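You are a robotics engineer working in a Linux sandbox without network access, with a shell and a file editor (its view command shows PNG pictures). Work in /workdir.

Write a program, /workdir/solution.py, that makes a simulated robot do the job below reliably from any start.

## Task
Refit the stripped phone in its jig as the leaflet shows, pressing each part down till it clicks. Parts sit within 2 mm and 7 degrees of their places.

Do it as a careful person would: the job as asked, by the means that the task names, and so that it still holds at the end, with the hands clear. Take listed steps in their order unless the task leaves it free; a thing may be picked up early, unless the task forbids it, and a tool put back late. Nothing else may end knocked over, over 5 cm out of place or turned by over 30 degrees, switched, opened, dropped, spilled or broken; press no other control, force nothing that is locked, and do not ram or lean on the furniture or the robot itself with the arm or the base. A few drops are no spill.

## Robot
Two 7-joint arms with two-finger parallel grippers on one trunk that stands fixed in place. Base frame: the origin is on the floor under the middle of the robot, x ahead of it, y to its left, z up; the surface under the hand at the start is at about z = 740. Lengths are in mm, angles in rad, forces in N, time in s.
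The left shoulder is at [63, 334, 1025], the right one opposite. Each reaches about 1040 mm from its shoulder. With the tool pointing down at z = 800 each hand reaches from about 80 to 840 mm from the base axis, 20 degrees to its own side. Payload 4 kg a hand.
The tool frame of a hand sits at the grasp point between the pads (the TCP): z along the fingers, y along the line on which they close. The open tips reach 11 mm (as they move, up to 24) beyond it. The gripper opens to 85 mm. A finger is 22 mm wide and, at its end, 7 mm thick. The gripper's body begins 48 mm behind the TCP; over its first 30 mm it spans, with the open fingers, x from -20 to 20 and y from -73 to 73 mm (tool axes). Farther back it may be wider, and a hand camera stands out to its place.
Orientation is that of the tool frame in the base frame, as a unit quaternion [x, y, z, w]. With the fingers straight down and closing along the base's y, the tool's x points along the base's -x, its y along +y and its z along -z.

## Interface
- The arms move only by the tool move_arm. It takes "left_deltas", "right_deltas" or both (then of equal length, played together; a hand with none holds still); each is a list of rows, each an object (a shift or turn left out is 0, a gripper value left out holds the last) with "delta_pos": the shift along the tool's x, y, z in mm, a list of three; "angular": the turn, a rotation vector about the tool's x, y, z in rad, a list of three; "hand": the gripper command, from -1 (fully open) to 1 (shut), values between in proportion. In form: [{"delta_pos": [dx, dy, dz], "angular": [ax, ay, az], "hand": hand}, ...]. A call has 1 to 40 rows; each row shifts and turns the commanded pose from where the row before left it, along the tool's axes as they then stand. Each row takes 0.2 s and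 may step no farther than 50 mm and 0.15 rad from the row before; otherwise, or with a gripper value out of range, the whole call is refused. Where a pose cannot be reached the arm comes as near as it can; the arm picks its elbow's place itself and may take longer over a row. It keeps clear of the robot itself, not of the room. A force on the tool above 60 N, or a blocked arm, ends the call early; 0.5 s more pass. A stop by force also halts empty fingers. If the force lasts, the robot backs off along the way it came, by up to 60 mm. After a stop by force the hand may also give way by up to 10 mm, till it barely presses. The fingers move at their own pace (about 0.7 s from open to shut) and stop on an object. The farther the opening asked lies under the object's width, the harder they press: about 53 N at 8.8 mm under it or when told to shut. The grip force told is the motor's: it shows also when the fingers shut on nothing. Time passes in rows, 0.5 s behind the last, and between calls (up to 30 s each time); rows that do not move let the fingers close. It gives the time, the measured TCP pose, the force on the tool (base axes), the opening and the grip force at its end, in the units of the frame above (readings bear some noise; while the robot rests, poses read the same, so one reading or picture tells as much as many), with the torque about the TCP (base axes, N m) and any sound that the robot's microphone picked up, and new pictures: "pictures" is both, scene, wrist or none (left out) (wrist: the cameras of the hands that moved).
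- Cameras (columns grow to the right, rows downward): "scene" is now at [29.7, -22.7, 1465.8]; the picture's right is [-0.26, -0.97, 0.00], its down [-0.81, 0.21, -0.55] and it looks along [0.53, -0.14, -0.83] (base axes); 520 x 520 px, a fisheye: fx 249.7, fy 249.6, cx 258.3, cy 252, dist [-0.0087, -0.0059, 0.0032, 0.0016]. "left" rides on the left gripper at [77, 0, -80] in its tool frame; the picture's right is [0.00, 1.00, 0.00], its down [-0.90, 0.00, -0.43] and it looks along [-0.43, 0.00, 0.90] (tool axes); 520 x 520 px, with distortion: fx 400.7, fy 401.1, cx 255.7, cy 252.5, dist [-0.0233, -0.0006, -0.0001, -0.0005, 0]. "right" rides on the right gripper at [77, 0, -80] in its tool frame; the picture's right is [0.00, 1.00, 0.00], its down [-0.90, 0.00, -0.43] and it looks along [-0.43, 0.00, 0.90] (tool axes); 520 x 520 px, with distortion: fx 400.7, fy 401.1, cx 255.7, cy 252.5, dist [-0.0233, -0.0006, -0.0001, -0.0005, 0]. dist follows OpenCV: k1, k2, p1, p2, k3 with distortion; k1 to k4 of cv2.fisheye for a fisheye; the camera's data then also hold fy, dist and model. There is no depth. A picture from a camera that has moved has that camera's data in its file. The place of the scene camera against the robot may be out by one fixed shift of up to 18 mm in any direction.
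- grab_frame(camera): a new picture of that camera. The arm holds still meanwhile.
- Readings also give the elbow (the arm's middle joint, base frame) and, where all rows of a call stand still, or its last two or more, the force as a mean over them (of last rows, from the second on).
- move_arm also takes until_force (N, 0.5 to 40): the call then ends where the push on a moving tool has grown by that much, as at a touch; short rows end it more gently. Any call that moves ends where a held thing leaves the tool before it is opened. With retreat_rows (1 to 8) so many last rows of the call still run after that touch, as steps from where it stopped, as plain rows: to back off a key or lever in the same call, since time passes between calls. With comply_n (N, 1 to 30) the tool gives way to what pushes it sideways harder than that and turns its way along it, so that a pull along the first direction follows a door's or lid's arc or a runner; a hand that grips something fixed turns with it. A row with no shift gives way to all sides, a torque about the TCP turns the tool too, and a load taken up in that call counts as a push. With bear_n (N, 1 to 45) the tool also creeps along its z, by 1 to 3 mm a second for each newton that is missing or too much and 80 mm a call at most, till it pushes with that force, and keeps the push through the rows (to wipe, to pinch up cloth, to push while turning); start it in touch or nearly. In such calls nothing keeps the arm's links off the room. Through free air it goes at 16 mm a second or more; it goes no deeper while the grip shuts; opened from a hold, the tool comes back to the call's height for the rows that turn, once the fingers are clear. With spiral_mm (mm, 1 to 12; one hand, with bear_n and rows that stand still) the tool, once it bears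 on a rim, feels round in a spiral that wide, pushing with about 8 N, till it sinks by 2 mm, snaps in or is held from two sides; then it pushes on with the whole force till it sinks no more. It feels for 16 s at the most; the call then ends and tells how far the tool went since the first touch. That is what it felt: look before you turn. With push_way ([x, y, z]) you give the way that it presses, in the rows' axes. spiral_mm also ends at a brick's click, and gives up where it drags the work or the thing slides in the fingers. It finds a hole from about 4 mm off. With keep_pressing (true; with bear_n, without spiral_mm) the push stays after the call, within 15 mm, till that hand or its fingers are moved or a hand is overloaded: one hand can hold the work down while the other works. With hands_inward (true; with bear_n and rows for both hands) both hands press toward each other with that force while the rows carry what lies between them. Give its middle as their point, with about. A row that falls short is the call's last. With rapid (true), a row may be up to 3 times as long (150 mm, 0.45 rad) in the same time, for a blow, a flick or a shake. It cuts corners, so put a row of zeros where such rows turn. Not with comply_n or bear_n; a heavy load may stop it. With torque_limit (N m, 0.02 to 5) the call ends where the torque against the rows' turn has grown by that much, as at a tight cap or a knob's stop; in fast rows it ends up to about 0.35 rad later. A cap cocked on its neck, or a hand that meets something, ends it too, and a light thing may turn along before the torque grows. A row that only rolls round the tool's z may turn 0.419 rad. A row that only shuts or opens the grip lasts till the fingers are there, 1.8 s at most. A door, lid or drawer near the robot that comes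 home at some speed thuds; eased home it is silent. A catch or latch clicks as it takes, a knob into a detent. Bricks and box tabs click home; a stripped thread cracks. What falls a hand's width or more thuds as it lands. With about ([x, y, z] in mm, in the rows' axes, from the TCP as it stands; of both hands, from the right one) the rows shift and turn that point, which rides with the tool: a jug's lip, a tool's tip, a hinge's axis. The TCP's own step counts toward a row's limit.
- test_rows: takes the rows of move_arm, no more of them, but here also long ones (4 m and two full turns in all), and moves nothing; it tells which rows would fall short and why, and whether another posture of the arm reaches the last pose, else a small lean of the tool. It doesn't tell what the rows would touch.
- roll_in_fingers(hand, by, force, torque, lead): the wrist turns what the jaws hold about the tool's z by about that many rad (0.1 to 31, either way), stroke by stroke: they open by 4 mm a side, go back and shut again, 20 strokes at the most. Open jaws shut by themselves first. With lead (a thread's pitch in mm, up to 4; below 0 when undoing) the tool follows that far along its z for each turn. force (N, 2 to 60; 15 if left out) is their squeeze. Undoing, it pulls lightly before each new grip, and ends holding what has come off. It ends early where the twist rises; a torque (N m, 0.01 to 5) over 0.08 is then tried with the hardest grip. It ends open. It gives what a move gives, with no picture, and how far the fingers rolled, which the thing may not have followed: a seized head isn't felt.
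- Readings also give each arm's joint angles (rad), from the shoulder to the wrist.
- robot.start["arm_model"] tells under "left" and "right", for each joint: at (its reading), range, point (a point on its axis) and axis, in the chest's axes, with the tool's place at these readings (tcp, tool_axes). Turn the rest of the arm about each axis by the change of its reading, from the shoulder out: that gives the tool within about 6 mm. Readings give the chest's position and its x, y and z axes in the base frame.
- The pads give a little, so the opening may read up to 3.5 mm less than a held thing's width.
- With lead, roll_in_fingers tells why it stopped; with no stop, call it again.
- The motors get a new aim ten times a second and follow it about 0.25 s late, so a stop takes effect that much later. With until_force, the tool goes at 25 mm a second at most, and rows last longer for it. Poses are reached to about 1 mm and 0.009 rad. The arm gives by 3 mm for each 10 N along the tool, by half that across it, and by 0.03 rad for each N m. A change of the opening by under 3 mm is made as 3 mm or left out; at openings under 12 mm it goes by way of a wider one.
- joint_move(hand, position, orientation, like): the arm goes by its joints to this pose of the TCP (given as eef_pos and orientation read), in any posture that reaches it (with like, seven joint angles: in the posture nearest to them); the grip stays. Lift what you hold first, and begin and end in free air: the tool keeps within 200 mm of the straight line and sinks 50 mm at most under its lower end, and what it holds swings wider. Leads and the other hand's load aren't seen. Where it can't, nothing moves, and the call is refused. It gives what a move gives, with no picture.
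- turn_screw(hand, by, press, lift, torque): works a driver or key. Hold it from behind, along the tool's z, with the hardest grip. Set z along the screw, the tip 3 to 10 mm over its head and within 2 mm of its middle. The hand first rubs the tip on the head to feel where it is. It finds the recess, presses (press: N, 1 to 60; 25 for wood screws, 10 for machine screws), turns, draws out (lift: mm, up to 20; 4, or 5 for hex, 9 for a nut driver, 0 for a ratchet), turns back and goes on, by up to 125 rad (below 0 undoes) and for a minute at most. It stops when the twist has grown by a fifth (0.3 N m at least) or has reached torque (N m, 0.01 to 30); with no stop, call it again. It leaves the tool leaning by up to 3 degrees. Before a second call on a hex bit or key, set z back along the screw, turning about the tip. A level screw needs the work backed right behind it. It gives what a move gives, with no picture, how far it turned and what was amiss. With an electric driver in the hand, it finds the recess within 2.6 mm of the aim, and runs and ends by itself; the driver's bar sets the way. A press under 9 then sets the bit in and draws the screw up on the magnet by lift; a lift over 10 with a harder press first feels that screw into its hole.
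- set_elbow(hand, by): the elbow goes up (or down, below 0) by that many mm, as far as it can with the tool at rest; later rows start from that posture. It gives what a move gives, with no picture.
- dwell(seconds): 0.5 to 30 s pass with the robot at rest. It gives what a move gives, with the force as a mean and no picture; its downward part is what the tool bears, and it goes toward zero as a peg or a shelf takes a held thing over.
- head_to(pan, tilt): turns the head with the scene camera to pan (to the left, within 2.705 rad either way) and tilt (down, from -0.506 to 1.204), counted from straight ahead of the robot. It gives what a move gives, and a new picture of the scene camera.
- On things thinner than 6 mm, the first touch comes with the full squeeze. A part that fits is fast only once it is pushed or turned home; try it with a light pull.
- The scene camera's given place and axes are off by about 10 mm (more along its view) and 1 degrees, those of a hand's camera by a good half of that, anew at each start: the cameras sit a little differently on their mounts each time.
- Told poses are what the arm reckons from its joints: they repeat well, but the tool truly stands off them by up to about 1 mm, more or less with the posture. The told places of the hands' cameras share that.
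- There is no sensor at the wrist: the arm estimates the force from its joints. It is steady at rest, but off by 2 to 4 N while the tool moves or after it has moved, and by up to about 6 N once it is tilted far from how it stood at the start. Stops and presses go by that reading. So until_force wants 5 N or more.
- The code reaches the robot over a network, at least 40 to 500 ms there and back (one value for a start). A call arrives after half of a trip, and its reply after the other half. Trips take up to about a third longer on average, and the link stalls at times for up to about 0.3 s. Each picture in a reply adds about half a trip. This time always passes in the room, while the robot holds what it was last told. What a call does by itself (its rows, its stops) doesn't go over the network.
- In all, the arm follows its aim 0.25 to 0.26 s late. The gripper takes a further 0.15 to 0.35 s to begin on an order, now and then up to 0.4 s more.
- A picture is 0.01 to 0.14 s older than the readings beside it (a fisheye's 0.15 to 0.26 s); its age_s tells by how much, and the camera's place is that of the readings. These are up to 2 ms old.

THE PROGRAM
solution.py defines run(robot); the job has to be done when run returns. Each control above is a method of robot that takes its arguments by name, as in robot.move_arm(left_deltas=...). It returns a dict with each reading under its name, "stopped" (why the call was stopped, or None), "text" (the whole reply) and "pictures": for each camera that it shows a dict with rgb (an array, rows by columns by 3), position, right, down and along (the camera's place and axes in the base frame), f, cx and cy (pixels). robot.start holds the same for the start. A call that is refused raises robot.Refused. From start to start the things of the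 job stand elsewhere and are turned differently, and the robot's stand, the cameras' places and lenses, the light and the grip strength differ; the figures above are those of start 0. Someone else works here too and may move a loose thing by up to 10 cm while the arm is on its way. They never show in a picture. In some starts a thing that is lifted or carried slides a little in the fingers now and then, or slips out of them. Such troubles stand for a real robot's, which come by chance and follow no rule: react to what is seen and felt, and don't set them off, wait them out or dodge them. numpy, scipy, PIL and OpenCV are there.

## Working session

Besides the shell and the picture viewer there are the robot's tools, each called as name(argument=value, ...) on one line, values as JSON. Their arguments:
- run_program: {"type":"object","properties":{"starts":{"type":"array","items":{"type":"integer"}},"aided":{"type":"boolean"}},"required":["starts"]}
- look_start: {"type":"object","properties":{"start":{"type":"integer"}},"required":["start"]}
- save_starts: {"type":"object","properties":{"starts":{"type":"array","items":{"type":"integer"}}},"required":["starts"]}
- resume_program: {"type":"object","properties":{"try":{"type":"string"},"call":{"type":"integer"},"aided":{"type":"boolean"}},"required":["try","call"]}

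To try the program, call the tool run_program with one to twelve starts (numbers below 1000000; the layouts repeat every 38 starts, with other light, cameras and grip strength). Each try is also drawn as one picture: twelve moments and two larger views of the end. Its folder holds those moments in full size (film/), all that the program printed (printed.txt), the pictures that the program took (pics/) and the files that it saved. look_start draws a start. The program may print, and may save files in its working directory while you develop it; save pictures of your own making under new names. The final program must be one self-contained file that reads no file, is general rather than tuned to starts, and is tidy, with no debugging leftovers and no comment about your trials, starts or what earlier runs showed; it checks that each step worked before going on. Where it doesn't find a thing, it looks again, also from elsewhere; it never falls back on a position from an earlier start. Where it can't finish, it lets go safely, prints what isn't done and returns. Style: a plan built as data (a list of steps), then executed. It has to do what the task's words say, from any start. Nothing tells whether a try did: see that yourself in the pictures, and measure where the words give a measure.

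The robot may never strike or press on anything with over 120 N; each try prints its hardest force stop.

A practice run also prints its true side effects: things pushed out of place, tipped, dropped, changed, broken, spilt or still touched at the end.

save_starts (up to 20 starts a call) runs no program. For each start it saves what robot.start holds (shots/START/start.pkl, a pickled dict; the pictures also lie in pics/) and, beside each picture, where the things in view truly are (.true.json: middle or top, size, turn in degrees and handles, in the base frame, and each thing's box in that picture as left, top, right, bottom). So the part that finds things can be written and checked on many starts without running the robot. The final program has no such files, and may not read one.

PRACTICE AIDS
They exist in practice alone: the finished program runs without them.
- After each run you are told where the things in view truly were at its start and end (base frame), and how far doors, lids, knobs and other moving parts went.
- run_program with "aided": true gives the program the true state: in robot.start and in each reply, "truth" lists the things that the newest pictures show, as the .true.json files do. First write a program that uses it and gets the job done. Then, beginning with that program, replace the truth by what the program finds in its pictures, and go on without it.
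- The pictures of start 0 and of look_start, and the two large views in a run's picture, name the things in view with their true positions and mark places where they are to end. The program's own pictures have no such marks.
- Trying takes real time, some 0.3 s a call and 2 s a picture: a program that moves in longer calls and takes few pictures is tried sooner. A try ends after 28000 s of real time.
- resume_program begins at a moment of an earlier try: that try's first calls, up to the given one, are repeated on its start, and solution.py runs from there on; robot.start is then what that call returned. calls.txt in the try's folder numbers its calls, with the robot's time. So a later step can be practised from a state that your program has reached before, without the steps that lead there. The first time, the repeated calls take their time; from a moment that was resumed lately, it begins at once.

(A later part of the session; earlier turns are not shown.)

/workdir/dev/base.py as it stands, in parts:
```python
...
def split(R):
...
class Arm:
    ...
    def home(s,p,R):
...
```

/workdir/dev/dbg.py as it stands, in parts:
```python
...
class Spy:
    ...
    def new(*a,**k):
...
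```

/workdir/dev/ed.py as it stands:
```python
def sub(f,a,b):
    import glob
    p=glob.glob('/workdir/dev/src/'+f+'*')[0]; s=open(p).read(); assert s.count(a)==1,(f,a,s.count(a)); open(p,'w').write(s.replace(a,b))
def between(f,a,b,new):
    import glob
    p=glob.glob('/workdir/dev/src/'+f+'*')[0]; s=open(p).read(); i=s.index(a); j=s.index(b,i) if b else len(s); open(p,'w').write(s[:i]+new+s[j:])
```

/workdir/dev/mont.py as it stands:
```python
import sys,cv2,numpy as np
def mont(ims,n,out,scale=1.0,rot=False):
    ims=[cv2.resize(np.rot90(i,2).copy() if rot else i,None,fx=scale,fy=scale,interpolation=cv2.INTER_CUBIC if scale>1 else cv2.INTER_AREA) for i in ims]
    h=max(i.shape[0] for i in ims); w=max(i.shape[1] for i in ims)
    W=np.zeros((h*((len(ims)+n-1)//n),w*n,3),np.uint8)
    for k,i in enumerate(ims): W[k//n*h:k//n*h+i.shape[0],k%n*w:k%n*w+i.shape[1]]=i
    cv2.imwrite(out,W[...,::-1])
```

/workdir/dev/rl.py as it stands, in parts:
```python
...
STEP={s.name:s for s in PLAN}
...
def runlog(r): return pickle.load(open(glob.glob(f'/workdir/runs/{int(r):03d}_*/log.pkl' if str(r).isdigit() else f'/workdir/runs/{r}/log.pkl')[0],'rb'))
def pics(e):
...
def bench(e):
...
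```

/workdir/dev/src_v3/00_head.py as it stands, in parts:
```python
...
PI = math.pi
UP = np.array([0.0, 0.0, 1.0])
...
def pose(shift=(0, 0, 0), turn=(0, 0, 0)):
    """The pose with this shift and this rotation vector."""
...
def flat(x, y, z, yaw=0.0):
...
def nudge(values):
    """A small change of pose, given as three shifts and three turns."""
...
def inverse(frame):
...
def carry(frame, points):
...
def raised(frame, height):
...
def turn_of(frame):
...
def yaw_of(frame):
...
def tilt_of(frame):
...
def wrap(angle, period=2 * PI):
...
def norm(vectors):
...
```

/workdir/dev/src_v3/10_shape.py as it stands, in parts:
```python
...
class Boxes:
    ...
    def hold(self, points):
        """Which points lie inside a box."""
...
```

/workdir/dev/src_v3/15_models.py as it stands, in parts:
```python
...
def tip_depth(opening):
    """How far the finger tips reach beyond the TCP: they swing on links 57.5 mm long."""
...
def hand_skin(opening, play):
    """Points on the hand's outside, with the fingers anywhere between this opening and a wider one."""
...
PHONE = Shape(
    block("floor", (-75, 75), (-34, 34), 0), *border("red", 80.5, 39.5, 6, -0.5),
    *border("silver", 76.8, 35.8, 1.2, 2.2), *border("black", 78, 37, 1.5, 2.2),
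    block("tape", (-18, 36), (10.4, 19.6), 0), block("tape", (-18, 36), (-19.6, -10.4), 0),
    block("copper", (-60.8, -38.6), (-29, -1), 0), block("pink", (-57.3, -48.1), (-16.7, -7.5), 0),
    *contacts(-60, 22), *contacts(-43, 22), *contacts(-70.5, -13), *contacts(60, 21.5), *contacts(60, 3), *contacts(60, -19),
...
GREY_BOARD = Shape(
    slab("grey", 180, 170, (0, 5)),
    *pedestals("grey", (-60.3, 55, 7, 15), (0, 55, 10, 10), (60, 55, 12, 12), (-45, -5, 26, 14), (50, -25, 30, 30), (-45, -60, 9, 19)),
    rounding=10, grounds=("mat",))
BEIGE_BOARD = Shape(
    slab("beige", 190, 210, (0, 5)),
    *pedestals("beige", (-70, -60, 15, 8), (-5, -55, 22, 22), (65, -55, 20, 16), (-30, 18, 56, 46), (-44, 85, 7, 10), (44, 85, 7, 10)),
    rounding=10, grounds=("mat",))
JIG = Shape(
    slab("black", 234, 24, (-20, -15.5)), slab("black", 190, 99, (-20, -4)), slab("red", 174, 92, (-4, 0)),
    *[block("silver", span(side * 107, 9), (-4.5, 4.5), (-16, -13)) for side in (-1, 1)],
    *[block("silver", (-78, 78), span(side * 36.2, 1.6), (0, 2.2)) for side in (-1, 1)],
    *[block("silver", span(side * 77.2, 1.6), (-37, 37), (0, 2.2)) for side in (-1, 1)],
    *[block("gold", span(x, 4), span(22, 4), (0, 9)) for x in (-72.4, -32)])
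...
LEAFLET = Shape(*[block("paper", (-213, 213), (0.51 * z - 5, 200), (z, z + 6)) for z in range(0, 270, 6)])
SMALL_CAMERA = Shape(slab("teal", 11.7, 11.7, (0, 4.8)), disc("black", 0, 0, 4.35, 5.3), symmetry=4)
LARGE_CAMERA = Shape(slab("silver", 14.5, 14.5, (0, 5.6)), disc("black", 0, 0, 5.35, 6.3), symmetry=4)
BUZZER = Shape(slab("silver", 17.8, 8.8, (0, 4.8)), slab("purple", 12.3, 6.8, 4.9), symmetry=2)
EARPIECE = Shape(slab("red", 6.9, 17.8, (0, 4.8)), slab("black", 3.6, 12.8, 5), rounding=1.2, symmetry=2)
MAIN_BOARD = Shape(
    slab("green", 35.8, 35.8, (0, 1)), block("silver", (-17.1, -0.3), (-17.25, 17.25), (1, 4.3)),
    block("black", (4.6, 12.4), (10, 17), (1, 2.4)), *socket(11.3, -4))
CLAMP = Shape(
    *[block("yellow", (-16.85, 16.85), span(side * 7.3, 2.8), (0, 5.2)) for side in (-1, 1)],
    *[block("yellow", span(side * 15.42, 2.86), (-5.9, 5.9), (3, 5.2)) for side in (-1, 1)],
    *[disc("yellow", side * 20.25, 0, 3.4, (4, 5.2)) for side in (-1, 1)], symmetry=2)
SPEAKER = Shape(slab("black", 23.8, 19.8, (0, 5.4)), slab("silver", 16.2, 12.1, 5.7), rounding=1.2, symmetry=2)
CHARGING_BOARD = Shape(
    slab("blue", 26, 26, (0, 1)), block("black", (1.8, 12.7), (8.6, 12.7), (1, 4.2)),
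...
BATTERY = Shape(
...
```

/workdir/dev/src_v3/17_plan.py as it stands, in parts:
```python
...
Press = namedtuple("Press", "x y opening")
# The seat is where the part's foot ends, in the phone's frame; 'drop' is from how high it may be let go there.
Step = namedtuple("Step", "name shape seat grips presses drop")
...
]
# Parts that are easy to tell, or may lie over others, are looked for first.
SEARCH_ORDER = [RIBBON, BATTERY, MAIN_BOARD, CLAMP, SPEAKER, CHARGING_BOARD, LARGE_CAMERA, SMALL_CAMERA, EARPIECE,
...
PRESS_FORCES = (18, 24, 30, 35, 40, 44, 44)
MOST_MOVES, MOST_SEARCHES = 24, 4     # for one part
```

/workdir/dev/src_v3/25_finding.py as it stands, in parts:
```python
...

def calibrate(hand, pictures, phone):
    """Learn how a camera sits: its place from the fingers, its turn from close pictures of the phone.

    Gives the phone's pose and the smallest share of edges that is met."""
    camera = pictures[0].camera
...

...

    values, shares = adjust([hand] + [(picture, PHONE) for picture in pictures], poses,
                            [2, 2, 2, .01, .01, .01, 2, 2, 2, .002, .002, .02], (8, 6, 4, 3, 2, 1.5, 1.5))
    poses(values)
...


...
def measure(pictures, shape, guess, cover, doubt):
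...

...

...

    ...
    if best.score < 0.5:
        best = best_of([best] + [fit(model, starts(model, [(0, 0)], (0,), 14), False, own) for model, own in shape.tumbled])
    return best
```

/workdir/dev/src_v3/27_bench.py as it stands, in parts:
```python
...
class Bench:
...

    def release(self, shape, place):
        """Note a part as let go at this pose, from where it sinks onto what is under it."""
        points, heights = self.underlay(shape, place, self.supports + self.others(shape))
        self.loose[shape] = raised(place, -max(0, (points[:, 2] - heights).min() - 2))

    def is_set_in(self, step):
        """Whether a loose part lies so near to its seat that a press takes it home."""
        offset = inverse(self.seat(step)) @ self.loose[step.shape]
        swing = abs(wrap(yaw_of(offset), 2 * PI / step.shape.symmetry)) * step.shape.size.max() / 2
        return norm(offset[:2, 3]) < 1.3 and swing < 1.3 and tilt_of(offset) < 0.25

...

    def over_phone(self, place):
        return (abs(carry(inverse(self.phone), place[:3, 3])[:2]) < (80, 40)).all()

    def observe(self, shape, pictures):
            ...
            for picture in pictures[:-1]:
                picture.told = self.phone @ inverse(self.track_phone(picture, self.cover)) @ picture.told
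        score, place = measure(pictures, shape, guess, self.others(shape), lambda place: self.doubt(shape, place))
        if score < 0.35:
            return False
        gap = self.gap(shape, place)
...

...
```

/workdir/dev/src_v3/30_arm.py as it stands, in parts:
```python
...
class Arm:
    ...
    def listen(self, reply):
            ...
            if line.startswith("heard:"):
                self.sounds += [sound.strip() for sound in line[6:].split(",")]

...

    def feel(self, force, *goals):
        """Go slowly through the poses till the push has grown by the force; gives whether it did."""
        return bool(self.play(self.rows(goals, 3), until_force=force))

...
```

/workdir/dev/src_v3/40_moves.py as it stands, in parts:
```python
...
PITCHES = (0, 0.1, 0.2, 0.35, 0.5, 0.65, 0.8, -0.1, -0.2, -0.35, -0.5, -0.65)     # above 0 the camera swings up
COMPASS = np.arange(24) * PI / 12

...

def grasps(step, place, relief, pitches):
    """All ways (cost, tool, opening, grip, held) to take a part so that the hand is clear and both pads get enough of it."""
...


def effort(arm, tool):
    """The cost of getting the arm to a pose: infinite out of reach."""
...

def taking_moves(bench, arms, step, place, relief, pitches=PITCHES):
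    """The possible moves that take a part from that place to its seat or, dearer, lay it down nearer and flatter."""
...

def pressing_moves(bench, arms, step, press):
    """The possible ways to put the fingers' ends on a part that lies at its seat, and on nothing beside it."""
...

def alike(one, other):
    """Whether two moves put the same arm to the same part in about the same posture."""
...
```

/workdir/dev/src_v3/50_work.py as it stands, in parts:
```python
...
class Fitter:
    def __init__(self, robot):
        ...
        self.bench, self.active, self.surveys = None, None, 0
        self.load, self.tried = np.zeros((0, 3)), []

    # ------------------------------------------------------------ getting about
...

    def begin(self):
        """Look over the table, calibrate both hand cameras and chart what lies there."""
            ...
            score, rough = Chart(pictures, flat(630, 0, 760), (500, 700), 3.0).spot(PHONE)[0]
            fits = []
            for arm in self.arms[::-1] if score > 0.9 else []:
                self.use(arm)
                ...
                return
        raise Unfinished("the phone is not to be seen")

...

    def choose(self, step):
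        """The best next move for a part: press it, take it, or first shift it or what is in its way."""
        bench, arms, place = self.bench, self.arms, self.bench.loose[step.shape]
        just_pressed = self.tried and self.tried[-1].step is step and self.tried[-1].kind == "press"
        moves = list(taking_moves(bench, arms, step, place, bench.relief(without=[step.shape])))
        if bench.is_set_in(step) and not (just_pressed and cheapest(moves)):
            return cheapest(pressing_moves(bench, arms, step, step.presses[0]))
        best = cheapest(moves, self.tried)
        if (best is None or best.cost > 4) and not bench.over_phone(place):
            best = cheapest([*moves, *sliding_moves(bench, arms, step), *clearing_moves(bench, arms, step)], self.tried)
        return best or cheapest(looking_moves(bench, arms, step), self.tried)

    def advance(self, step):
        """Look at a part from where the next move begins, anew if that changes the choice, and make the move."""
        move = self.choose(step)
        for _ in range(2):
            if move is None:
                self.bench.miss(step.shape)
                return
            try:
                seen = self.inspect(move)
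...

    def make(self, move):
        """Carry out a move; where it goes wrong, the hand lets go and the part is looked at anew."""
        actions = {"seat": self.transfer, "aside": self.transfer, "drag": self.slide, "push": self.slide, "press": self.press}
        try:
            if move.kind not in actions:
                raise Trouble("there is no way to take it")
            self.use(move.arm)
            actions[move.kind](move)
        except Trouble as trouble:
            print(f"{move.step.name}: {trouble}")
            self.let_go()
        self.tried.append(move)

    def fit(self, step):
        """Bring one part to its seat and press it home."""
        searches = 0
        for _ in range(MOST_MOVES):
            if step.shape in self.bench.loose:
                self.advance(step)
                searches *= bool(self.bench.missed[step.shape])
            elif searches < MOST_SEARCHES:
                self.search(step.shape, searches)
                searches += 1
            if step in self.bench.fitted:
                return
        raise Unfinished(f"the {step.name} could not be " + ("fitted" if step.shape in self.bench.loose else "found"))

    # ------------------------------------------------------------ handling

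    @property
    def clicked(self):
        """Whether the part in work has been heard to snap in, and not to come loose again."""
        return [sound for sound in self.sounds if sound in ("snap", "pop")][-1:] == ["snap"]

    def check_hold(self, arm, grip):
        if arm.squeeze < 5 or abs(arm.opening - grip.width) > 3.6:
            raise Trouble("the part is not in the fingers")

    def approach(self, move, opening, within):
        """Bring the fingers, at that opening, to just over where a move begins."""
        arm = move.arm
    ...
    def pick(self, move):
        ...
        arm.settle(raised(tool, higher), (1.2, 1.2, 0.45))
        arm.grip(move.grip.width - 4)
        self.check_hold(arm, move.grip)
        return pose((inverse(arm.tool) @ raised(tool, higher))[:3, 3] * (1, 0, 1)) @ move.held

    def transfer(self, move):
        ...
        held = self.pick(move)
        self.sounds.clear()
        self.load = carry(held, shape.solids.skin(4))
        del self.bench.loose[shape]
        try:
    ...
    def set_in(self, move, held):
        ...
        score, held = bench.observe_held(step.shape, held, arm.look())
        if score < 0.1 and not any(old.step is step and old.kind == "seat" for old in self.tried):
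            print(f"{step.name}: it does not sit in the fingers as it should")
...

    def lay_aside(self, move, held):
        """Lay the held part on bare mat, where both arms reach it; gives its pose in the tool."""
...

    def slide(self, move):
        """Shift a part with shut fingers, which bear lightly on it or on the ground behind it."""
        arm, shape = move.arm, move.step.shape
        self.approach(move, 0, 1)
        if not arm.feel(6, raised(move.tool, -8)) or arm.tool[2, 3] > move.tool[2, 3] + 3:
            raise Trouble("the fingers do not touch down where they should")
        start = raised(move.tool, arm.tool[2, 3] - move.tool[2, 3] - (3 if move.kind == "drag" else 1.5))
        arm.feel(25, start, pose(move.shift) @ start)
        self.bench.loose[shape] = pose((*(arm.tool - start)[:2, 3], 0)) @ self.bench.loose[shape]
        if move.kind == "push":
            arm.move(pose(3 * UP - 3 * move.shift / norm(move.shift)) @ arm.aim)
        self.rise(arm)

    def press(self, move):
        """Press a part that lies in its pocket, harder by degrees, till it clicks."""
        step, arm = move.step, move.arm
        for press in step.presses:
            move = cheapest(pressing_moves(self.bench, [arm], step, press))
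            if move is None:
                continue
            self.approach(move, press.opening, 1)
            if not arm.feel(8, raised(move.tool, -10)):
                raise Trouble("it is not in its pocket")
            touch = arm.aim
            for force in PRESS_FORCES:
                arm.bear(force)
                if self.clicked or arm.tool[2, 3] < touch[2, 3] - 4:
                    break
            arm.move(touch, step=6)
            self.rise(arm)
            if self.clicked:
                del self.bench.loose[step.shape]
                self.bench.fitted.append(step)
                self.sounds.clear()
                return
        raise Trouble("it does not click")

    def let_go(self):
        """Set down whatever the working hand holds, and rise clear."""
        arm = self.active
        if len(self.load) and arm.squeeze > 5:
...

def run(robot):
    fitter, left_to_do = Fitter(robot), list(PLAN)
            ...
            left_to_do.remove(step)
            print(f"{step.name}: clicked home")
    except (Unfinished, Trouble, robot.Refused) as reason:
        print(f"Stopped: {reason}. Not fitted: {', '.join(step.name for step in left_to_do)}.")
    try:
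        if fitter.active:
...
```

View /tmp/a.png

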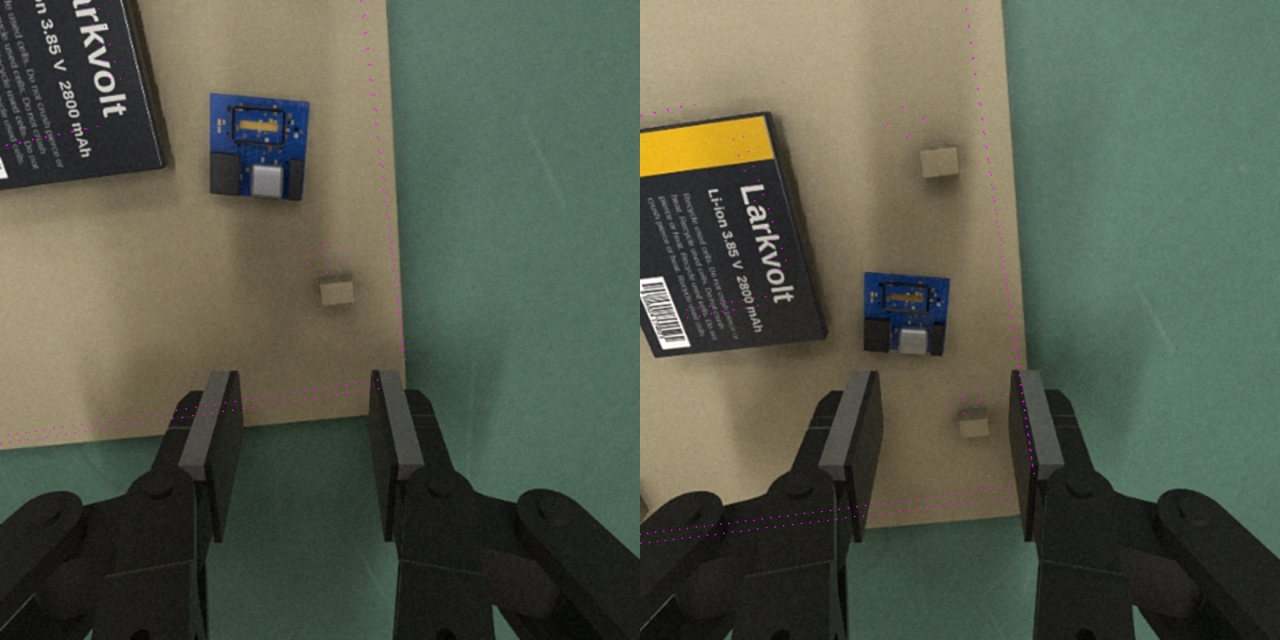

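```bash
cd /workdir
cat > /tmp/e.py <<'E'
exec(open('/workdir/dev/ed.py').read())
# ---- plan
between('17','# The seat is where','# Parts that are easy','''# The seat is where the part's foot ends, in the phone's frame; 'drop' is from how high it may be let go there,
# and 'play' is how far off it may lie for a press to take it home.
Step = namedtuple("Step", "name shape seat grips presses drop play", defaults=[[Press(0, 0, 0)], 1.2, 1.5])

PLAN = [
    Step("small camera", SMALL_CAMERA, (-43, 22, 0), [Grip(0, 0, 11.8, 11.8, 0, 4.8)]),
    Step("large camera", LARGE_CAMERA, (-60, 22, 0), [Grip(0, 0, 14.5, 14.5, 0, 5.6)]),
    Step("buzzer", BUZZER, (60, 3, 0), [Grip(0, 0, 17.8, 8.8, 0, 4.8), Grip(PI / 2, 0, 8.8, 17.8, 0, 4.8)]),
    Step("earpiece", EARPIECE, (-70.5, -13, 0), [Grip(0, 0, 6.9, 17.8, 0, 4.8), Grip(PI / 2, 0, 17.8, 6.9, 0, 4.8)]),
    Step("main board", MAIN_BOARD, (-45.5, -15, 0), [Grip(0, -8.7, 16.8, 34.5, 0.3, 4.3)], [Press(-3.5, 0, 0)]),
    Step("camera clamp", CLAMP, (-52.2, 22, 2.3), [Grip(0, 0, 33.7, 17.4, 0, 5.2), Grip(PI / 2, 0, 4.5, 47.2, 0, 5.2)],
         [Press(0, 0, 8)]),
    Step("speaker", SPEAKER, (60, 21.5, 0), [Grip(PI / 2, 0, 19.8, 23.8, 0, 5.4), Grip(0, 0, 23.8, 19.8, 0, 5.4)]),
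    Step("charging board", CHARGING_BOARD, (60, -19, 0), [Grip(0, 7.2, 10.9, 25.4, 0.4, 4.2)], [Press(4, 0, 0)], drop=3.8),
    Step("battery", BATTERY, (9, 0, 0), [Grip(0, 0, 63.3, 53.6, 0, 5), Grip(PI / 2, 0, 53.6, 63.3, 0, 5)],
         [Press(0, 0, 0), Press(18, 0, 0), Press(-18, 0, 0)]),
    Step("ribbon", RIBBON, (10, -19, 1.6), [Grip(0, -44.1, 6.8, 11.8, 0, 4.4)], drop=2.5, play=0.75),
    Step("plug guard", PLUG_GUARD, (-34.2, -19, 1.9), [Grip(0, 0, 11, 18.5, 0, 5.2), Grip(PI / 2, 0, 18.5, 11, 0, 5.2)], drop=2.5),
]
''')
sub('17','MOST_MOVES, MOST_SEARCHES = 24, 4','MOST_MOVES, MOST_SEARCHES = 30, 4')
# ---- calibration with a common height
sub('25','''def calibrate(hand, pictures, phone):
    """Learn how a camera sits: its place from the fingers, its turn from close pictures of the phone.

    Gives the phone's pose and the smallest share of edges that is met."""''','''def calibrate(hand, pictures, phone, leeway):
    """Learn how a camera sits: its place from the fingers, its turn from close pictures of the phone.

    The phone's height is known to within the leeway.  Gives its pose and the smallest share of edges that is met."""''')
sub('25','[2, 2, 2, .01, .01, .01, 2, 2, 2, .002, .002, .02]','[2, 2, 2, .01, .01, .01, 2, 2, leeway, .002, .002, .02]')
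# ---- measure: overturned and leaning
sub('25','''        best = best_of([best] + [fit(model, starts(model, [(0, 0)], (0,), 14), False, own) for model, own in shape.tumbled])
    return best''','''        finds = [(fit(model, starts(model, [(0, 0)], (0,), 14), False, own), model, own) for model, own in shape.tumbled]
        find, model, own = max(finds, key=lambda entry: entry[0].score)
        best = best_of([best, find, fit(model, starts(model, leans[:8], (0,), 10), True, own)])
    return best''')
# ---- bench
between('27','    def is_set_in','    def over_phone','''    def misfit(self, step, place):
        """How far a corner of a part, lying so, is off its seat along or across the phone."""
        offset = inverse(self.seat(step)) @ place
        corners = np.c_[[step.shape.low, step.shape.high, *step.shape.high * [(1, -1), (-1, 1)]], np.zeros(4)]
        return abs(carry(flat(*offset[:3, 3], wrap(yaw_of(offset), 2 * PI / step.shape.symmetry)), corners) - corners)[:, :2].max()

    def track_phone(self, picture, cover):
        """The phone's pose, by its own edges and those of the fitted parts: it has some play in its jig."""
        things = [(PHONE, np.eye(4))] + [(step.shape, pose(step.seat)) for step in self.fitted]
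        start = flat(*self.phone[:2, 3], self.table + 20, yaw_of(self.phone))
        frame = inverse(picture.frame) @ start
        values, shares = adjust([(picture, shape) for shape, _ in things],
                                lambda values: [frame @ nudge(values) @ seat for _, seat in things],
                                [1.5, 1.5, 0.3, 1e-6, 1e-6, 0.015], (6, 4, 3, 2, 1.5), cover)
        return start @ nudge(values) if shares.max() > 0.3 else self.phone

    def track_boards(self, pictures, near):
        """Follow the board near a place in close pictures: the boards are light and may have been shifted."""
        for board, place in self.stands.items():
            if board is not LEAFLET and norm((place - near)[:2, 3]) < 150:
                shifts = [flat(x, y, 0) for x, y in product((0, -9, 9), repeat=2)]
                finds = [fit_shape(pictures, board, place @ shift, [3, 3, 0.01, 1e-5, 1e-5, 0.03], self.cover, (14, 9, 6, 4, 2.5, 2))
                         for shift in shifts]
                score, found = max(finds, key=lambda find: find.score - 0.005 * norm((find.place - place)[:2, 3]))
                if score > 0.1:
                    self.stands[board] = found

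''')
E
python3 /tmp/e.py; cat dev/lib.py | head -20; cat dev/build.sh
cat > /tmp/v.py <<'E'
exec(open('/workdir/dev/rl.py').read())
for s in (152,186,178,165):
  L=runlog(f'034_start{s}'); out=[]
  for e in L:
    if e['kind']=='observe':
        b=bench(e); sh=STEP[e['name']].shape; near=b.loose[sh]
        if b.over_phone(near): continue
        for board,n in ((GREY_BOARD,'grey module board'),(BEIGE_BOARD,'beige module board')):
            place=b.stands[board]
            if norm((place-near)[:2,3])<150 and len(out)<14:
                t0=time.time(); ps=pics(e)
                finds=[fit_shape(ps,board,place@flat(x,y,0),[3,3,.01,1e-5,1e-5,.03],b.cover,(14,9,6,4,2.5,2)) for x,y in product((0,-9,9),repeat=2)]
                sc,f=max(finds,key=lambda f:f.score-.005*norm((f.place-place)[:2,3])); t=e['truth'][n]
                out.append(f"{e['n']}:{sc:.2f}/{finds[0].score:.2f} d{np.round((f-place)[:2,3],0).astype(int)}{math.degrees(wrap(yaw_of(f)-yaw_of(place))):.1f} e{norm(f[:2,3]-t['centre'][:2]):.0f}")
  print(s,' | '.join(out),'%.1fs'%(time.time()-t0))
E
python3 /tmp/v.py
```

```text
import glob,pickle,sys
sys.path.insert(0,'/workdir/dev')
from mont import mont
for _f in sorted(glob.glob('/workdir/dev/src/*.py')): exec(compile(open(_f).read(),_f,'exec'))
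np.set_printoptions(precision=2,suppress=True,linewidth=200)
def ortho(pic,frame,w,h,s,z=0):
    u=(np.arange(int(w*s))+.5)/s-w/2; v=h/2-(np.arange(int(h*s))+.5)/s
    X=np.stack([*np.meshgrid(u,v),np.full((len(v),len(u)),z)],-1)
    m=pic.pixels(carry(inverse(pic.frame)@frame,X)).astype(np.float32)
    return cv2.remap(pic.data['rgb'],m,None,cv2.INTER_CUBIC)
def ticks(o,w,h,S,st=5):
    o=o.copy()
    for u in range(-200,200,st):
        x=int((u+w/2)*S); y=int((h/2-u)*S)
        if 0<=x<o.shape[1]: cv2.line(o,(x,0),(x,6),(0,255,255),1); cv2.putText(o,str(u),(x-8,17),0,.35,(0,255,255))
        if 0<=y<o.shape[0]: cv2.line(o,(0,y),(6,y),(0,255,255),1); cv2.putText(o,str(u),(8,y+4),0,.35,(0,255,255))
    return o
def overlay(pic,shape,seen,half=60,S=4,gamma=.8,dots=True):
    P=shape.edges[0]; c=pic.pixels(carry(seen,P.mean(0)))
    M=np.array([[S,0,S*(half-c[0])],[0,S,S*(half-c[1])]],float)
#!/bin/bash
# build.sh [extra files]: concatenates the sources into solution.py
cd /workdir; python3 - "$@" <<'P'
import glob,sys
parts=[open(f).read().rstrip('\n') for f in sorted(glob.glob('dev/src/*.py'))+sys.argv[1:]]
open('solution.py','w').write('\n\n\n'.join(p.lstrip('\n') for p in parts)+'\n')
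P
python3 -c "import ast;ast.parse(open('/workdir/solution.py').read())"; wc -l solution.py
152 66:0.50/0.50 d[-2  1]-0.1 e1 | 102:0.47/0.47 d[-1  0]0.2 e0 | 224:0.45/0.45 d[-1 -1]0.1 e1 | 263:0.44/0.44 d[-1  0]0.1 e1 | 301:0.56/0.56 d[0 1]0.3 e2 | 341:0.34/0.34 d[-1  0]0.2 e1 | 345:0.48/0.48 d[-1  1]0.0 e2 | 363:0.56/0.56 d[-1  0]0.2 e1 | 377:0.39/0.09 d[ 5 -4]-3.4 e2 | 385:0.41/0.27 d[ 5 -6]-3.2 e1 | 393:0.44/0.30 d[ 5 -6]-3.3 e1 | 405:0.41/0.29 d[ 6 -6]-3.3 e0 | 417:0.47/0.47 d[ 5 -4]-3.4 e2 | 436:0.52/0.52 d[-2 -3]-2.5 e2 0.3s
186 104:0.45/0.45 d[-1  0]0.3 e1 | 202:0.49/0.38 d[-3  2]-0.0 e4 | 287:0.41/0.41 d[0 1]0.3 e1 | 325:0.56/0.56 d[-1  0]0.3 e2 | 516:0.66/0.66 d[-1  0]0.1 e1 | 653:0.43/0.43 d[-1 -1]0.2 e1 | 691:0.46/0.46 d[0 0]0.3 e1 | 697:0.36/0.36 d[-1  0]-0.0 e1 | 711:0.45/0.44 d[-6  1]0.2 e4 | 717:0.36/0.30 d[-5  1]0.7 e3 0.3s
178 104:0.53/0.53 d[-1  1]0.2 e1 | 218:0.45/0.45 d[-1  1]0.2 e0 | 232:0.40/0.40 d[0 0]0.3 e1 | 236:0.44/0.44 d[-1  1]0.3 e0 | 251:0.43/0.43 d[0 0]0.3 e1 | 255:0.41/0.41 d[-1  1]0.3 e0 | 268:0.36/0.36 d[ 0 -1]0.3 e1 | 272:0.37/0.37 d[0 1]0.2 e0 | 285:0.40/0.40 d[0 0]0.3 e1 | 289:0.54/0.54 d[0 1]0.2 e1 | 302:0.42/0.42 d[0 1]0.3 e1 | 306:0.48/0.48 d[0 1]0.2 e1 | 319:0.44/0.44 d[0 0]0.0 e1 | 323:0.40/0.40 d[0 1]-0.2 e1 0.3s
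165 102:0.59/0.59 d[-1  1]-0.0 e1 | 138:0.48/0.48 d[-1  1]0.1 e2 | 192:0.48/0.48 d[-1 -1]-0.0 e1 | 280:0.53/0.53 d[0 0]0.0 e0 | 316:0.60/0.60 d[1 1]0.1 e1 | 350:0.39/0.39 d[ 1 -1]0.1 e0 | 354:0.52/0.52 d[0 0]0.1 e1 | 374:0.37/0.37 d[0 0]0.3 e1 | 419:0.54/0.54 d[ 0 -1]-0.0 e1 0.4s
```

```bash
cd /workdir; cat > /tmp/e.py <<'E'
exec(open('/workdir/dev/ed.py').read())
sub('27','if score > 0.1:\n                    self.stands[board] = found','if score > 0.25:\n                    self.stands[board] = found')
sub('27','''                picture.told = self.phone @ inverse(self.track_phone(picture, self.cover)) @ picture.told
''','''                picture.told = self.phone @ inverse(self.track_phone(picture, self.cover)) @ picture.told
        else:
            self.track_boards(pictures, guess)
''')
between('27','    def release','    def misfit','''    def release(self, shape, place):
        """Note a part as let go at this pose, from where it tips flat and sinks onto what is under it."""
        if 0.1 < tilt_of(place) < 1.35:
            foot = min(carry(place, shape.solids.vertices).reshape(-1, 3), key=lambda corner: corner[2])
            axis = np.cross(place[:3, 2], UP)
            place = pose(foot, axis / norm(axis) * tilt_of(place)) @ pose(-foot) @ place
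        points, heights = self.underlay(shape, place, self.supports + self.others(shape))
        self.loose[shape] = raised(place, -max(0, (points[:, 2] - heights).min() - 2))

''')
# ---- arm
sub('30','''                self.sounds += [sound.strip() for sound in line[6:].split(",")]''','''                self.sounds += [sound for sound in line[6:].replace(",", " ").split() if sound in ("snap", "pop")]''')
sub('30','''    def feel(self, force, *goals):''','''    def feel(self, force, *goals, step=1.6):''')
sub('30','self.play(self.rows(goals, 3), until_force=force)','self.play(self.rows(goals, step), until_force=force)')
# ---- moves
sub('40','''COMPASS =''','''STEEP_PITCHES = (1.0, 1.25, -0.8, -1.05)     # only for laying a part down so that it turns over
COMPASS =''')
between('40','def grasps','def effort','''def grasps(step, place, relief, pitches, bold):
    """All ways (cost, tool, opening, grip, held) to take a part with the hand clear; bold ones get little of the part."""
    for turn, grip in product(range(step.shape.symmetry), step.grips):
        part = place @ flat(0, 0, 0, turn * 2 * PI / step.shape.symmetry)
        frame = part @ flat(grip.middle, 0, (grip.low + grip.high) / 2, grip.turn)
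        spread = np.mgrid[-0.475:0.5:0.05, -0.5:0.6, -0.475:0.5:0.05].transpose(2, 1, 3, 0).reshape(2, -1, 3)
        faces = carry(frame, spread * (grip.length, grip.width, grip.high - grip.low))
        slope, yaw = math.asin(np.clip(frame[2, 1], -1, 1)), math.atan2(frame[1, 1], frame[0, 1]) - PI / 2
        if abs(slope) > 0.6:
            continue
        depth = tip_depth(grip.width)
        tips = [[(x, y * grip.width, depth) for x in (-11, 11)] for y in (-0.5, 0.5)]
        enough = min(30.0, grip.length * (grip.high - grip.low - 2.1))
        plays, margin, least = ((6, 3), 0.2, 2.0) if bold else ((9, 5), 0.6, min(8.0, 0.6 * enough))
        rolls = (0, slope / 2, slope) if abs(slope) > 0.07 else (0, 0.07, -0.07) if grip.width < 13 and len(pitches) > 1 else (0,)
        for roll, flip, pitch, slide in product(rolls, (0, PI), pitches, (0, -3, 3, -6, 6, -10, 10, -14, 14)):
            level = flat(*frame[:3, 3], yaw)
            tool = level @ pose((slide, 0, 0), (roll, 0, 0)) @ pitched(flip, pitch) @ finger_ends(grip.width, pitch, 4)
            tool = raised(tool, (np.sort(faces[..., 2].min(1)) + margin - np.sort(carry(tool, tips)[..., 2].min(1))).min())
            squared = level @ pose(turn=(roll - slope, 0, 0)) @ inverse(level) @ part
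            for play in plays:
                clear = raised(tool, max(0, relief.lift(carry(tool, hand_skin(grip.width, play))) + margin))
                x, _, z = carry(inverse(clear), faces).T
                area = ((abs(x) < 10) & (z < depth - 1.3)).mean(0).min() * grip.length * (grip.high - grip.low)
                if area > least:
                    cost = 3 * abs(pitch) + 6 * abs(roll - slope) + 0.08 * abs(slide) + 0.15 * (9 - play)
                    cost += 0.6 * (grip.width < 8) + 1.5 * (grip.length < 5) + 3 * max(0, 1 - area / enough)
                    yield cost + bold * (3 + 6 / area), clear, grip.width + play, grip, inverse(clear) @ squared


@lru_cache(maxsize=None)
def hand_bottom(opening, pitch):
    """The height of the hand's lowest point, counted from the TCP."""
    return carry(pitched(0, pitch), hand_skin(opening, 0))[:, 2].min()


def laying(shape, grip, held, overturned):
    """The pitch at which to lay a held part down so that it comes to lie flat or, if overturned, at least on its side.

    Gives what speaks against it, and the pitch."""
    thin = np.ptp(carry(flat(0, 0, 0, grip.turn), shape.solids.vertices)[..., 0]) > 4.2 * shape.height
    options = []
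    for pitch in PITCHES + STEEP_PITCHES:
        place = pitched(0, pitch) @ held
        heights, tilt = carry(place, shape.solids.vertices)[..., 2], tilt_of(place)
        cost = 2 * abs(tilt - 1.2) + 9 * (tilt > (1.35 if thin else 1.9)) if overturned else 6 * tilt + 0.1 * np.ptp(heights)
        options.append((cost + abs(pitch) + 0.25 * max(0, heights.min() - hand_bottom(grip.width, pitch)), pitch))
    return min(options)


''')
between('40','def taking_moves','def pressing_moves','''def taking_moves(bench, arms, step, place, relief, pitches=PITCHES, bold=False):
    """The possible moves that take a part from that place to its seat or, dearer, lay it down nearer and flatter."""
    for cost, tool, opening, grip, held in grasps(step, place, relief, pitches, bold):
        costs = {arm: cost + effort(arm, tool) for arm in arms}
        if min(costs.values()) == math.inf:
            continue
        at_seat = raised(bench.seat(step), PROUD) @ inverse(held)
        drop = relief.lift(carry(at_seat, hand_skin(grip.width, 4))) + 0.3
        swing = abs(wrap(yaw_of(tool @ held) - yaw_of(bench.phone)))
        righting, pitch = laying(step.shape, grip, held, tilt_of(place) > 2.2)
        for arm, cost in costs.items():
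            move = Move(cost + detour(arm, tool), "aside", step, arm, tool, opening, grip, held, pitch)
            yield move._replace(cost=move.cost + 4 + righting)
            if tilt_of(place) < 0.07 and drop < step.drop and grip.length > 5 and not bold:
                yield move._replace(kind="seat", cost=move.cost + effort(arm, at_seat) + 0.5 * max(drop, 0) + 0.3 * swing)


def free_ways(bench, shape, place):
    """Level directions, each with how far a part can go in it before it meets anything new."""
    things, body = bench.supports + bench.others(shape), carry(place, shape.solids.skin(3))
    body[:, 2] = np.maximum(body[:, 2] + 0.5, body[:, 2].min() + 1.5)
    for angle in COMPASS:
        way, met = np.array([math.cos(angle), math.sin(angle), 0]), math.inf
        for length in range(0, 170, 5):
            before, met = met, sum(other.solids.hold(carry(inverse(frame), body + length * way)).sum() for other, frame in things)
            if met > before:
                break
        yield way, length - 5


def slides(bench, arms, step, place, ends):
    """The possible moves that shift a part to one of the ends (cost, shift), with shut fingers on it or behind it."""
    shape, skin = step.shape, hand_skin(0, 0)
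    own, relief = Relief([(shape, place)], -math.inf), bench.relief(without=[shape])
    floor = carry(place, shape.solids.vertices)[..., 2].min()
    level = floor + 1.4 * bench.over_phone(place)     # the phone's floor has low ribs
    top = carry(place, (step.grips[0].middle, 0, shape.height * (tilt_of(place) < 1.2)))

    def track(tool, shift):
        """How far the hand has to rise to be clear of other things all along the shift."""
        return max(relief.lift(carry(pose(share * shift) @ tool, skin)) for share in np.linspace(0, 1, int(norm(shift) / 8) + 2))

    for yaw, pitch in product(COMPASS, PITCHES[:7]):
        ends_at = pitched(yaw, pitch) @ finger_ends(0, 4 * pitch, 0)
        on_top = raised(pose(top) @ ends_at, own.lift(carry(pose(top) @ ends_at, skin)))
        for cost, shift in ends if any(arm.reaches(on_top) for arm in arms) else []:
            way, heading, ways = shift / norm(shift), math.atan2(shift[1], shift[0]), []
            if floor < bench.table + 1 and track(on_top, shift) < -2.5:
                ways.append((0.5 + (abs(math.sin(tilt_of(place))) > 0.07), "drag", on_top, shift))
            for side in (0, -4, 4) if abs(wrap(yaw - heading, PI / 2)) < 0.1 else []:
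                behind = (pose(carry(flat(*top[:2], level + 1, heading), (-back, side, 0))) @ ends_at for back in range(8, 150, 2))
                tool = pose(-2 * way) @ next(tool for tool in behind if own.lift(carry(tool, skin)) < 0)
                rise = max(0, track(tool, shift + 4 * way) + 1)
                bite = max(own.lift(carry(pose(length * way + rise * UP) @ tool, skin)) for length in (6, 12))
                if bite > 1.8 and relief.lift(carry(tool, skin)) < rise and (rise < 1 or norm(shift) < 35):
                    ways.append((0.05 * abs(side) + 2 / bite, "push", raised(tool, rise), shift + 4 * way))
            for (extra, kind, tool, stroke), arm in product(ways, arms):
                reach = max(effort(arm, tool), effort(arm, pose(stroke) @ tool))
                yield Move(cost + extra + reach + detour(arm, tool) + pitch, kind, step, arm, tool, 35, shift=stroke)


def sliding_moves(bench, arms, step):
    """The possible moves that slide a part to where it lies in the open on one surface and is easy to take."""
    shape, relief = step.shape, bench.relief(without=[step.shape])
    place = lying = raised(bench.loose[shape], -bench.gap(shape, bench.loose[shape]))
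    floor, things, ends = carry(place, shape.solids.vertices)[..., 2].min(), bench.supports + bench.others(shape), []
    if 0.07 < tilt_of(place) < 1.2:
        lying = flat(*place[:2, 3], floor, yaw_of(place))
    for (way, free), length in product(free_ways(bench, shape, place), (15, 30, 50, 75, 100, 130, 160)):
        end = pose(length * way) @ lying
        if length <= free and abs(bench.underlay(shape, end, things, product((-4, 4), repeat=2))[1] - floor).max() < 1:
            then = cheapest(taking_moves(bench, arms, step, end, relief, (0,)))
            ends += [(2.5 + then.cost + length / 80, length * way)] if then else []
    return slides(bench, arms, step, place, sorted(ends, key=lambda end: end[0])[:12])


def nudging_moves(bench, arms, step, cost):
    """The possible moves that shift a part a little, best downhill and into the open, so that it comes to lie otherwise."""
    place = bench.loose[step.shape]
    downhill = max((side * axis for side in (-1, 1) for axis in place[:3, :3].T), key=lambda axis: axis[2])
    return slides(bench, arms, step, place, [(cost - 2 * downhill @ way - min(free, 30) / 30, 10 * way)
                                             for way, free in free_ways(bench, step.shape, place) if free >= 5])


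def clearing_moves(bench, arms, step, tried):
    """The possible moves that lay a part's neighbour aside; dear ones unless the part can then be taken."""
    place = bench.loose[step.shape]
    for other in PLAN:
        where = bench.loose.get(other.shape)
        room = math.inf if other is step or where is None else norm((where - place)[:2, 3]) - other.shape.size.max() / 2
        if room < 50:
            then = cheapest(taking_moves(bench, arms, step, place, bench.relief(without=[step.shape, other.shape])), tried)
            for move in taking_moves(bench, arms, other, where, bench.relief(without=[other.shape])):
                if move.kind == "aside" and (then or room < 30):
                    yield move._replace(cost=move.cost + (then.cost - 1.5 if then else 5 + room / 10))


''')
between('40','def alike',None,'''def akin(one, other):
    """Whether two moves do the same sort of thing to the same part at about the same place."""
    same = one.step is other.step and (one.kind == other.kind or bool(one.grip and other.grip))
    return same and norm((one.tool - other.tool)[:3, 3]) < 30


def alike(one, other):
    """Whether two moves put the same arm to the same part in about the same posture."""
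    change = inverse(one.tool) @ other.tool
    return one.step is other.step and one.arm is other.arm and norm(change[:3, 3]) < 25 and norm(turn_of(change)) < 0.3


def cheapest(moves, tried=()):
    """The best of the moves; those akin to one that has been tried count as dearer, the more so in its posture."""
    best = None
    for move in sorted((move for move in moves if move.cost < math.inf), key=lambda move: move.cost):
        if best is None or move.cost < best.cost:
            cost = move.cost + sum(1.5 + alike(move, old) for old in tried if akin(move, old))
            best = move._replace(cost=cost) if best is None or cost < best.cost else best
    return best
''')
# ---- work
sub('50','''        self.load, self.tried = np.zeros((0, 3)), []
''','''        self.load, self.heard, self.lost = np.zeros((0, 3)), 0, 0
        self.made, self.tried = [], []     # all moves made; those that were no help, or may not have been
''')
between('50','            fits = []\n','        raise Unfinished("the phone','''            if score > 0.9 and self.calibrate(hands, rough):
                self.bench.chart_stands(pictures)
                self.bench.chart_parts(pictures, SEARCH_ORDER, [(JIG, self.bench.phone)])
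                return
''')
sub('50','''    def begin(self):''','''    def calibrate(self, hands, phone):
        """Look at the phone closely with each hand and bring both cameras to agree on it; gives whether that worked."""
        close = {arm: [] for arm in self.arms[::-1]}
        for arm, offset in product(close, ((0, 45, 200), (0, -45, 200), (-10, 0, 145))):
            self.use(arm)
            self.travel(arm, viewing(phone[:3, 3] + offset))
            close[arm].append(arm.look())
        for leeway in (2, 0.01):
            places, shares = zip(*(calibrate(hands[arm], pictures, phone, leeway) for arm, pictures in close.items()))
            phone = flat(*sum(places)[:3, 3] / 2, yaw_of(sum(places)))
        self.bench = Bench(phone) if min(shares) > 0.45 else None
        return self.bench is not None

    def begin(self):''')
between('50','    def choose','    def advance','''    def choose(self, step):
        """The best next move for a part: press it, take it, or first shift it or what is in its way."""
        bench, arms, place = self.bench, self.arms, self.bench.loose[step.shape]
        made, relief = [move.kind for move in self.made if move.step is step], bench.relief(without=[step.shape])
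        moves = list(taking_moves(bench, arms, step, place, relief))
        set_in = bench.misfit(step, place) < step.play + 0.1 * made.count("seat") - 0.1 and tilt_of(place) < 0.25
        if set_in and not (made[-1:] == ["press"] and cheapest(moves)):
            return cheapest(pressing_moves(bench, arms, step, step.presses[0]))

        def cost(tried):
            return min([best.cost for best in [cheapest(moves, tried)] if best], default=math.inf)

        if cost(self.tried) > 4 and not bench.over_phone(place):
            moves += [*sliding_moves(bench, arms, step), *clearing_moves(bench, arms, step, self.tried)]
        if cost(self.tried) > 6:
            moves += taking_moves(bench, arms, step, place, relief, bold=True)
            moves += nudging_moves(bench, arms, step, min(cost(()) + 3.5, 18))
        return cheapest(moves, self.tried) or cheapest(looking_moves(bench, arms, step), self.tried)

''')
between('50','    def make','    def check_hold','''    def make(self, move):
        """Carry out a move; where it goes wrong, the hand lets go and the part is looked at anew."""
        actions = {"seat": self.transfer, "aside": self.transfer, "drag": self.slide, "push": self.slide, "press": self.press}
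        try:
            if move.kind not in actions:
                self.bench.miss(move.step.shape)
                raise Trouble("there is no way to take it")
            self.use(move.arm)
            actions[move.kind](move)
            self.tried += [move] * (move.kind != "seat")
        except Trouble as trouble:
            print(f"{move.step.name}: {trouble}")
            self.tried.append(move)
            self.let_go()
        self.made.append(move)

    def fit(self, step):
        """Bring one part to its seat and press it home."""
        searches = 0
        for _ in range(MOST_MOVES):
            if step.shape in self.bench.loose:
                self.advance(step)
                searches *= bool(self.bench.missed[step.shape])
            elif searches < MOST_SEARCHES:
                self.search(step.shape, searches)
                searches += 1
            self.mend(step)
            if step in self.bench.fitted:
                return
        raise Unfinished(f"the {step.name} could not be " + ("fitted" if step.shape in self.bench.loose else "found"))

    def mend(self, latest):
        """While a fitted part has been heard to come loose, press them again, the nearest to the latest first."""
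        def lacking():
            return len(self.bench.fitted) - self.sounds.count("snap") + self.sounds.count("pop")

        for step in sorted(self.bench.fitted, key=lambda step: math.dist(step.seat, latest.seat)):
            if lacking() > self.lost:
                self.heard = len(self.sounds)
                try:
                    self.bear_down(step, step.presses[0], self.arms)
                except Trouble as trouble:
                    print(f"{step.name}: {trouble}")
                    self.let_go()
                self.heard = len(self.sounds)
        self.lost = max(0, lacking())

    # ------------------------------------------------------------ handling

    @property
    def clicked(self):
        """Whether the part in work has been heard to snap in, and not to come loose again."""
        return self.sounds[self.heard:][-1:] == ["snap"]

''')
sub('50','''        arm.grip(move.grip.width - 4)
        self.check_hold(arm, move.grip)
        return pose((inverse(arm.tool) @ raised(tool, higher))[:3, 3] * (1, 0, 1)) @ move.held
''','''        held = pose((inverse(arm.tool) @ raised(tool, higher))[:3, 3] * (1, 0, 1)) @ move.held
        self.load = carry(held, move.step.shape.solids.skin(4))
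        arm.grip(move.grip.width - 4)
        self.check_hold(arm, move.grip)
        return held
''')
sub('50','''        self.sounds.clear()
        self.load = carry(held, shape.solids.skin(4))
''','''        self.heard = len(self.sounds)
''')
between('50','        if score < 0.1 and not any','    def lay_aside','''        if score < 0.1 and not any(old.step is step and old.kind == "seat" for old in self.made):
            print(f"{step.name}: it does not sit in the fingers as it should")
            return self.lay_aside(move, held)
        for attempt in range(4):
            goal = raised(bench.seat(step), PROUD) @ inverse(held)
            drop = max(0, bench.relief().lift(carry(goal, hand_skin(move.grip.width, 0))))
            arm.settle(raised(goal, 6))
            arm.feel(6, raised(goal, -8))
            self.check_hold(arm, move.grip)
            held = bench.observe_held(step.shape, held, arm.look()).place
            down = arm.tool[2, 3] < goal[2, 3] + drop + 1.7
            if self.clicked or down and bench.misfit(step, arm.tool @ held) < 0.7 * step.play + 0.1 * attempt + 0.2 * drop:
                break
        return held

''')
between('50','    def slide','def run(','''    def slide(self, move):
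        """Shift a part with shut fingers, which bear lightly on it or skim over the ground behind it."""
        arm, shape, start = move.arm, move.step.shape, move.tool
        self.approach(move, 0, 1)
        gap = -self.bench.relief(without=[shape]).lift(carry(start, hand_skin(0, 0))) if move.kind == "push" else -3
        if gap < 4:
            if not arm.feel(6, raised(start, -14)) or arm.tool[2, 3] > start[2, 3] + 3:
                raise Trouble("the fingers do not touch down where they should")
            start = raised(start, arm.tool[2, 3] - start[2, 3] + gap * (abs(gap) > 1.6))
        arm.feel(25 if move.kind == "drag" else 15, start, pose(move.shift) @ start, step=3)
        way = (arm.tool - start)[:3, 3] * (1, 1, 0)
        self.bench.loose[shape] = pose(way * (1 - 4 / max(norm(way), 4) * (move.kind == "push"))) @ self.bench.loose[shape]
        if move.kind == "push":
            arm.move(pose(3 * UP - 3 * move.shift / norm(move.shift)) @ arm.aim)
        self.rise(arm)

    def bear_down(self, step, press, arms):
        """Press on a part at its seat, harder by degrees, till it clicks or the hardest press is reached."""
        move = cheapest(pressing_moves(self.bench, arms, step, press))
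        if move is None:
            return
        arm = move.arm
        self.use(arm)
        self.approach(move, press.opening, 1)
        if not arm.feel(8, raised(move.tool, -10), step=3):
            raise Trouble("it is not in its pocket")
        touch = arm.aim
        for force in PRESS_FORCES:
            arm.bear(force)
            if self.clicked or arm.tool[2, 3] < touch[2, 3] - 4:
                break
        arm.move(touch, step=6)
        self.rise(arm)

    def press(self, move):
        """Press a part that lies in its pocket, at one spot after another, till it clicks."""
        for press in move.step.presses:
            self.bear_down(move.step, press, [move.arm])
            if self.clicked:
                del self.bench.loose[move.step.shape]
                self.bench.fitted.append(move.step)
                self.heard = len(self.sounds)
                return
        raise Trouble("it does not click")

    def let_go(self):
        """Set down whatever the working hand holds, and rise clear."""
        arm = self.active
        if len(self.load):
            if arm.squeeze > 5:
                arm.feel(6, raised(arm.aim, -60), step=3)
            arm.grip(min(85, arm.opening + 8))
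        self.load = self.load[:0]
        if self.bench:
            self.rise(arm)


''')
sub('50','''            print(f"{step.name}: clicked home")
''','''            print(f"{step.name}: clicked home")
        if fitter.lost:
            print("A part was heard to come loose and did not click again: the fit needs checking.")
''')
E
python3 /tmp/e.py; cat dev/t_plan.py
```

```text
exec(open('/workdir/dev/sl.py').read())
import os
NAME={v:k for k,v in SH.items()}
class FakeRobot:
    start={'chest position':[0,0,1024.7],'text':''}
    for k in ('left','right'): start.update({k+'_eef_pos':[400,330 if k=='left' else -330,970],k+'_orientation':[1,0,0,0],k+'_opening':85,k+'_grip_force':0,k+'_contact_force':[0,0,0],k+'_joint angles':[0,0,.4,0,0,0,0]})
def truth_bench(s):
    L,c,T=survey_log(s); b=Bench(flat(*T['stripped phone']['centre'][:2],760,-PI/2))
    b.stands={SH[n]:tpose(T[n]) for n in ('grey module board','beige module board')}; b.stands[LEAFLET]=tpose(T['refit leaflet'])@pose((0,-96.5,0))
    b.room=Boxes([(0,-900,b.table),(1200,900,1000)]); b.loose={st.shape:tpose(T[NAME[st.shape]]) for st in PLAN}; return b,T
def work(s):
    b,T=truth_bench(s); f=Fitter(FakeRobot); f.bench=b; o=[]; t0=time.time()
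    for st in PLAN:
        if T[NAME[st.shape]]['tilt']<3:
            m=f.choose(st)
            if m is None: o.append(f'{st.name}: NONE')
            elif m.kind!='seat' or m.cost>3.5: o.append(f'{st.name[:8]}: {m.step.name if m.step is not st else ""} {m.kind} {m.arm.side[0]} {m.cost:.1f} lean {norm(bearing(m.tool)[1]):.2f} '+(f'p{m.opening-m.grip.width:.0f}' if m.grip else '' if m.shift is None else str(m.shift[:2].round())))
        m=cheapest(pressing_moves(b,f.arms,st,st.presses[0]))
        if m is None or m.cost>1.6 or os.environ.get('PR'): o.append(f'PRESS {st.name[:8]} '+('NONE' if m is None else f'{m.cost:.1f} {norm(bearing(m.tool)[1]):.2f} {carry(inverse(b.seat(st))@m.tool,(0,0,24))[:2].round(1)}'))
        del b.loose[st.shape]; b.fitted.append(st)
    return f'{s} {time.time()-t0:.0f}s '+' | '.join(o)
if __name__=='__main__':
    from multiprocessing import Pool
    cv2.setNumThreads(1)
    for l in Pool(2).imap(work,[int(a) for a in sys.argv[1:]] or range(38)): print(l)
```

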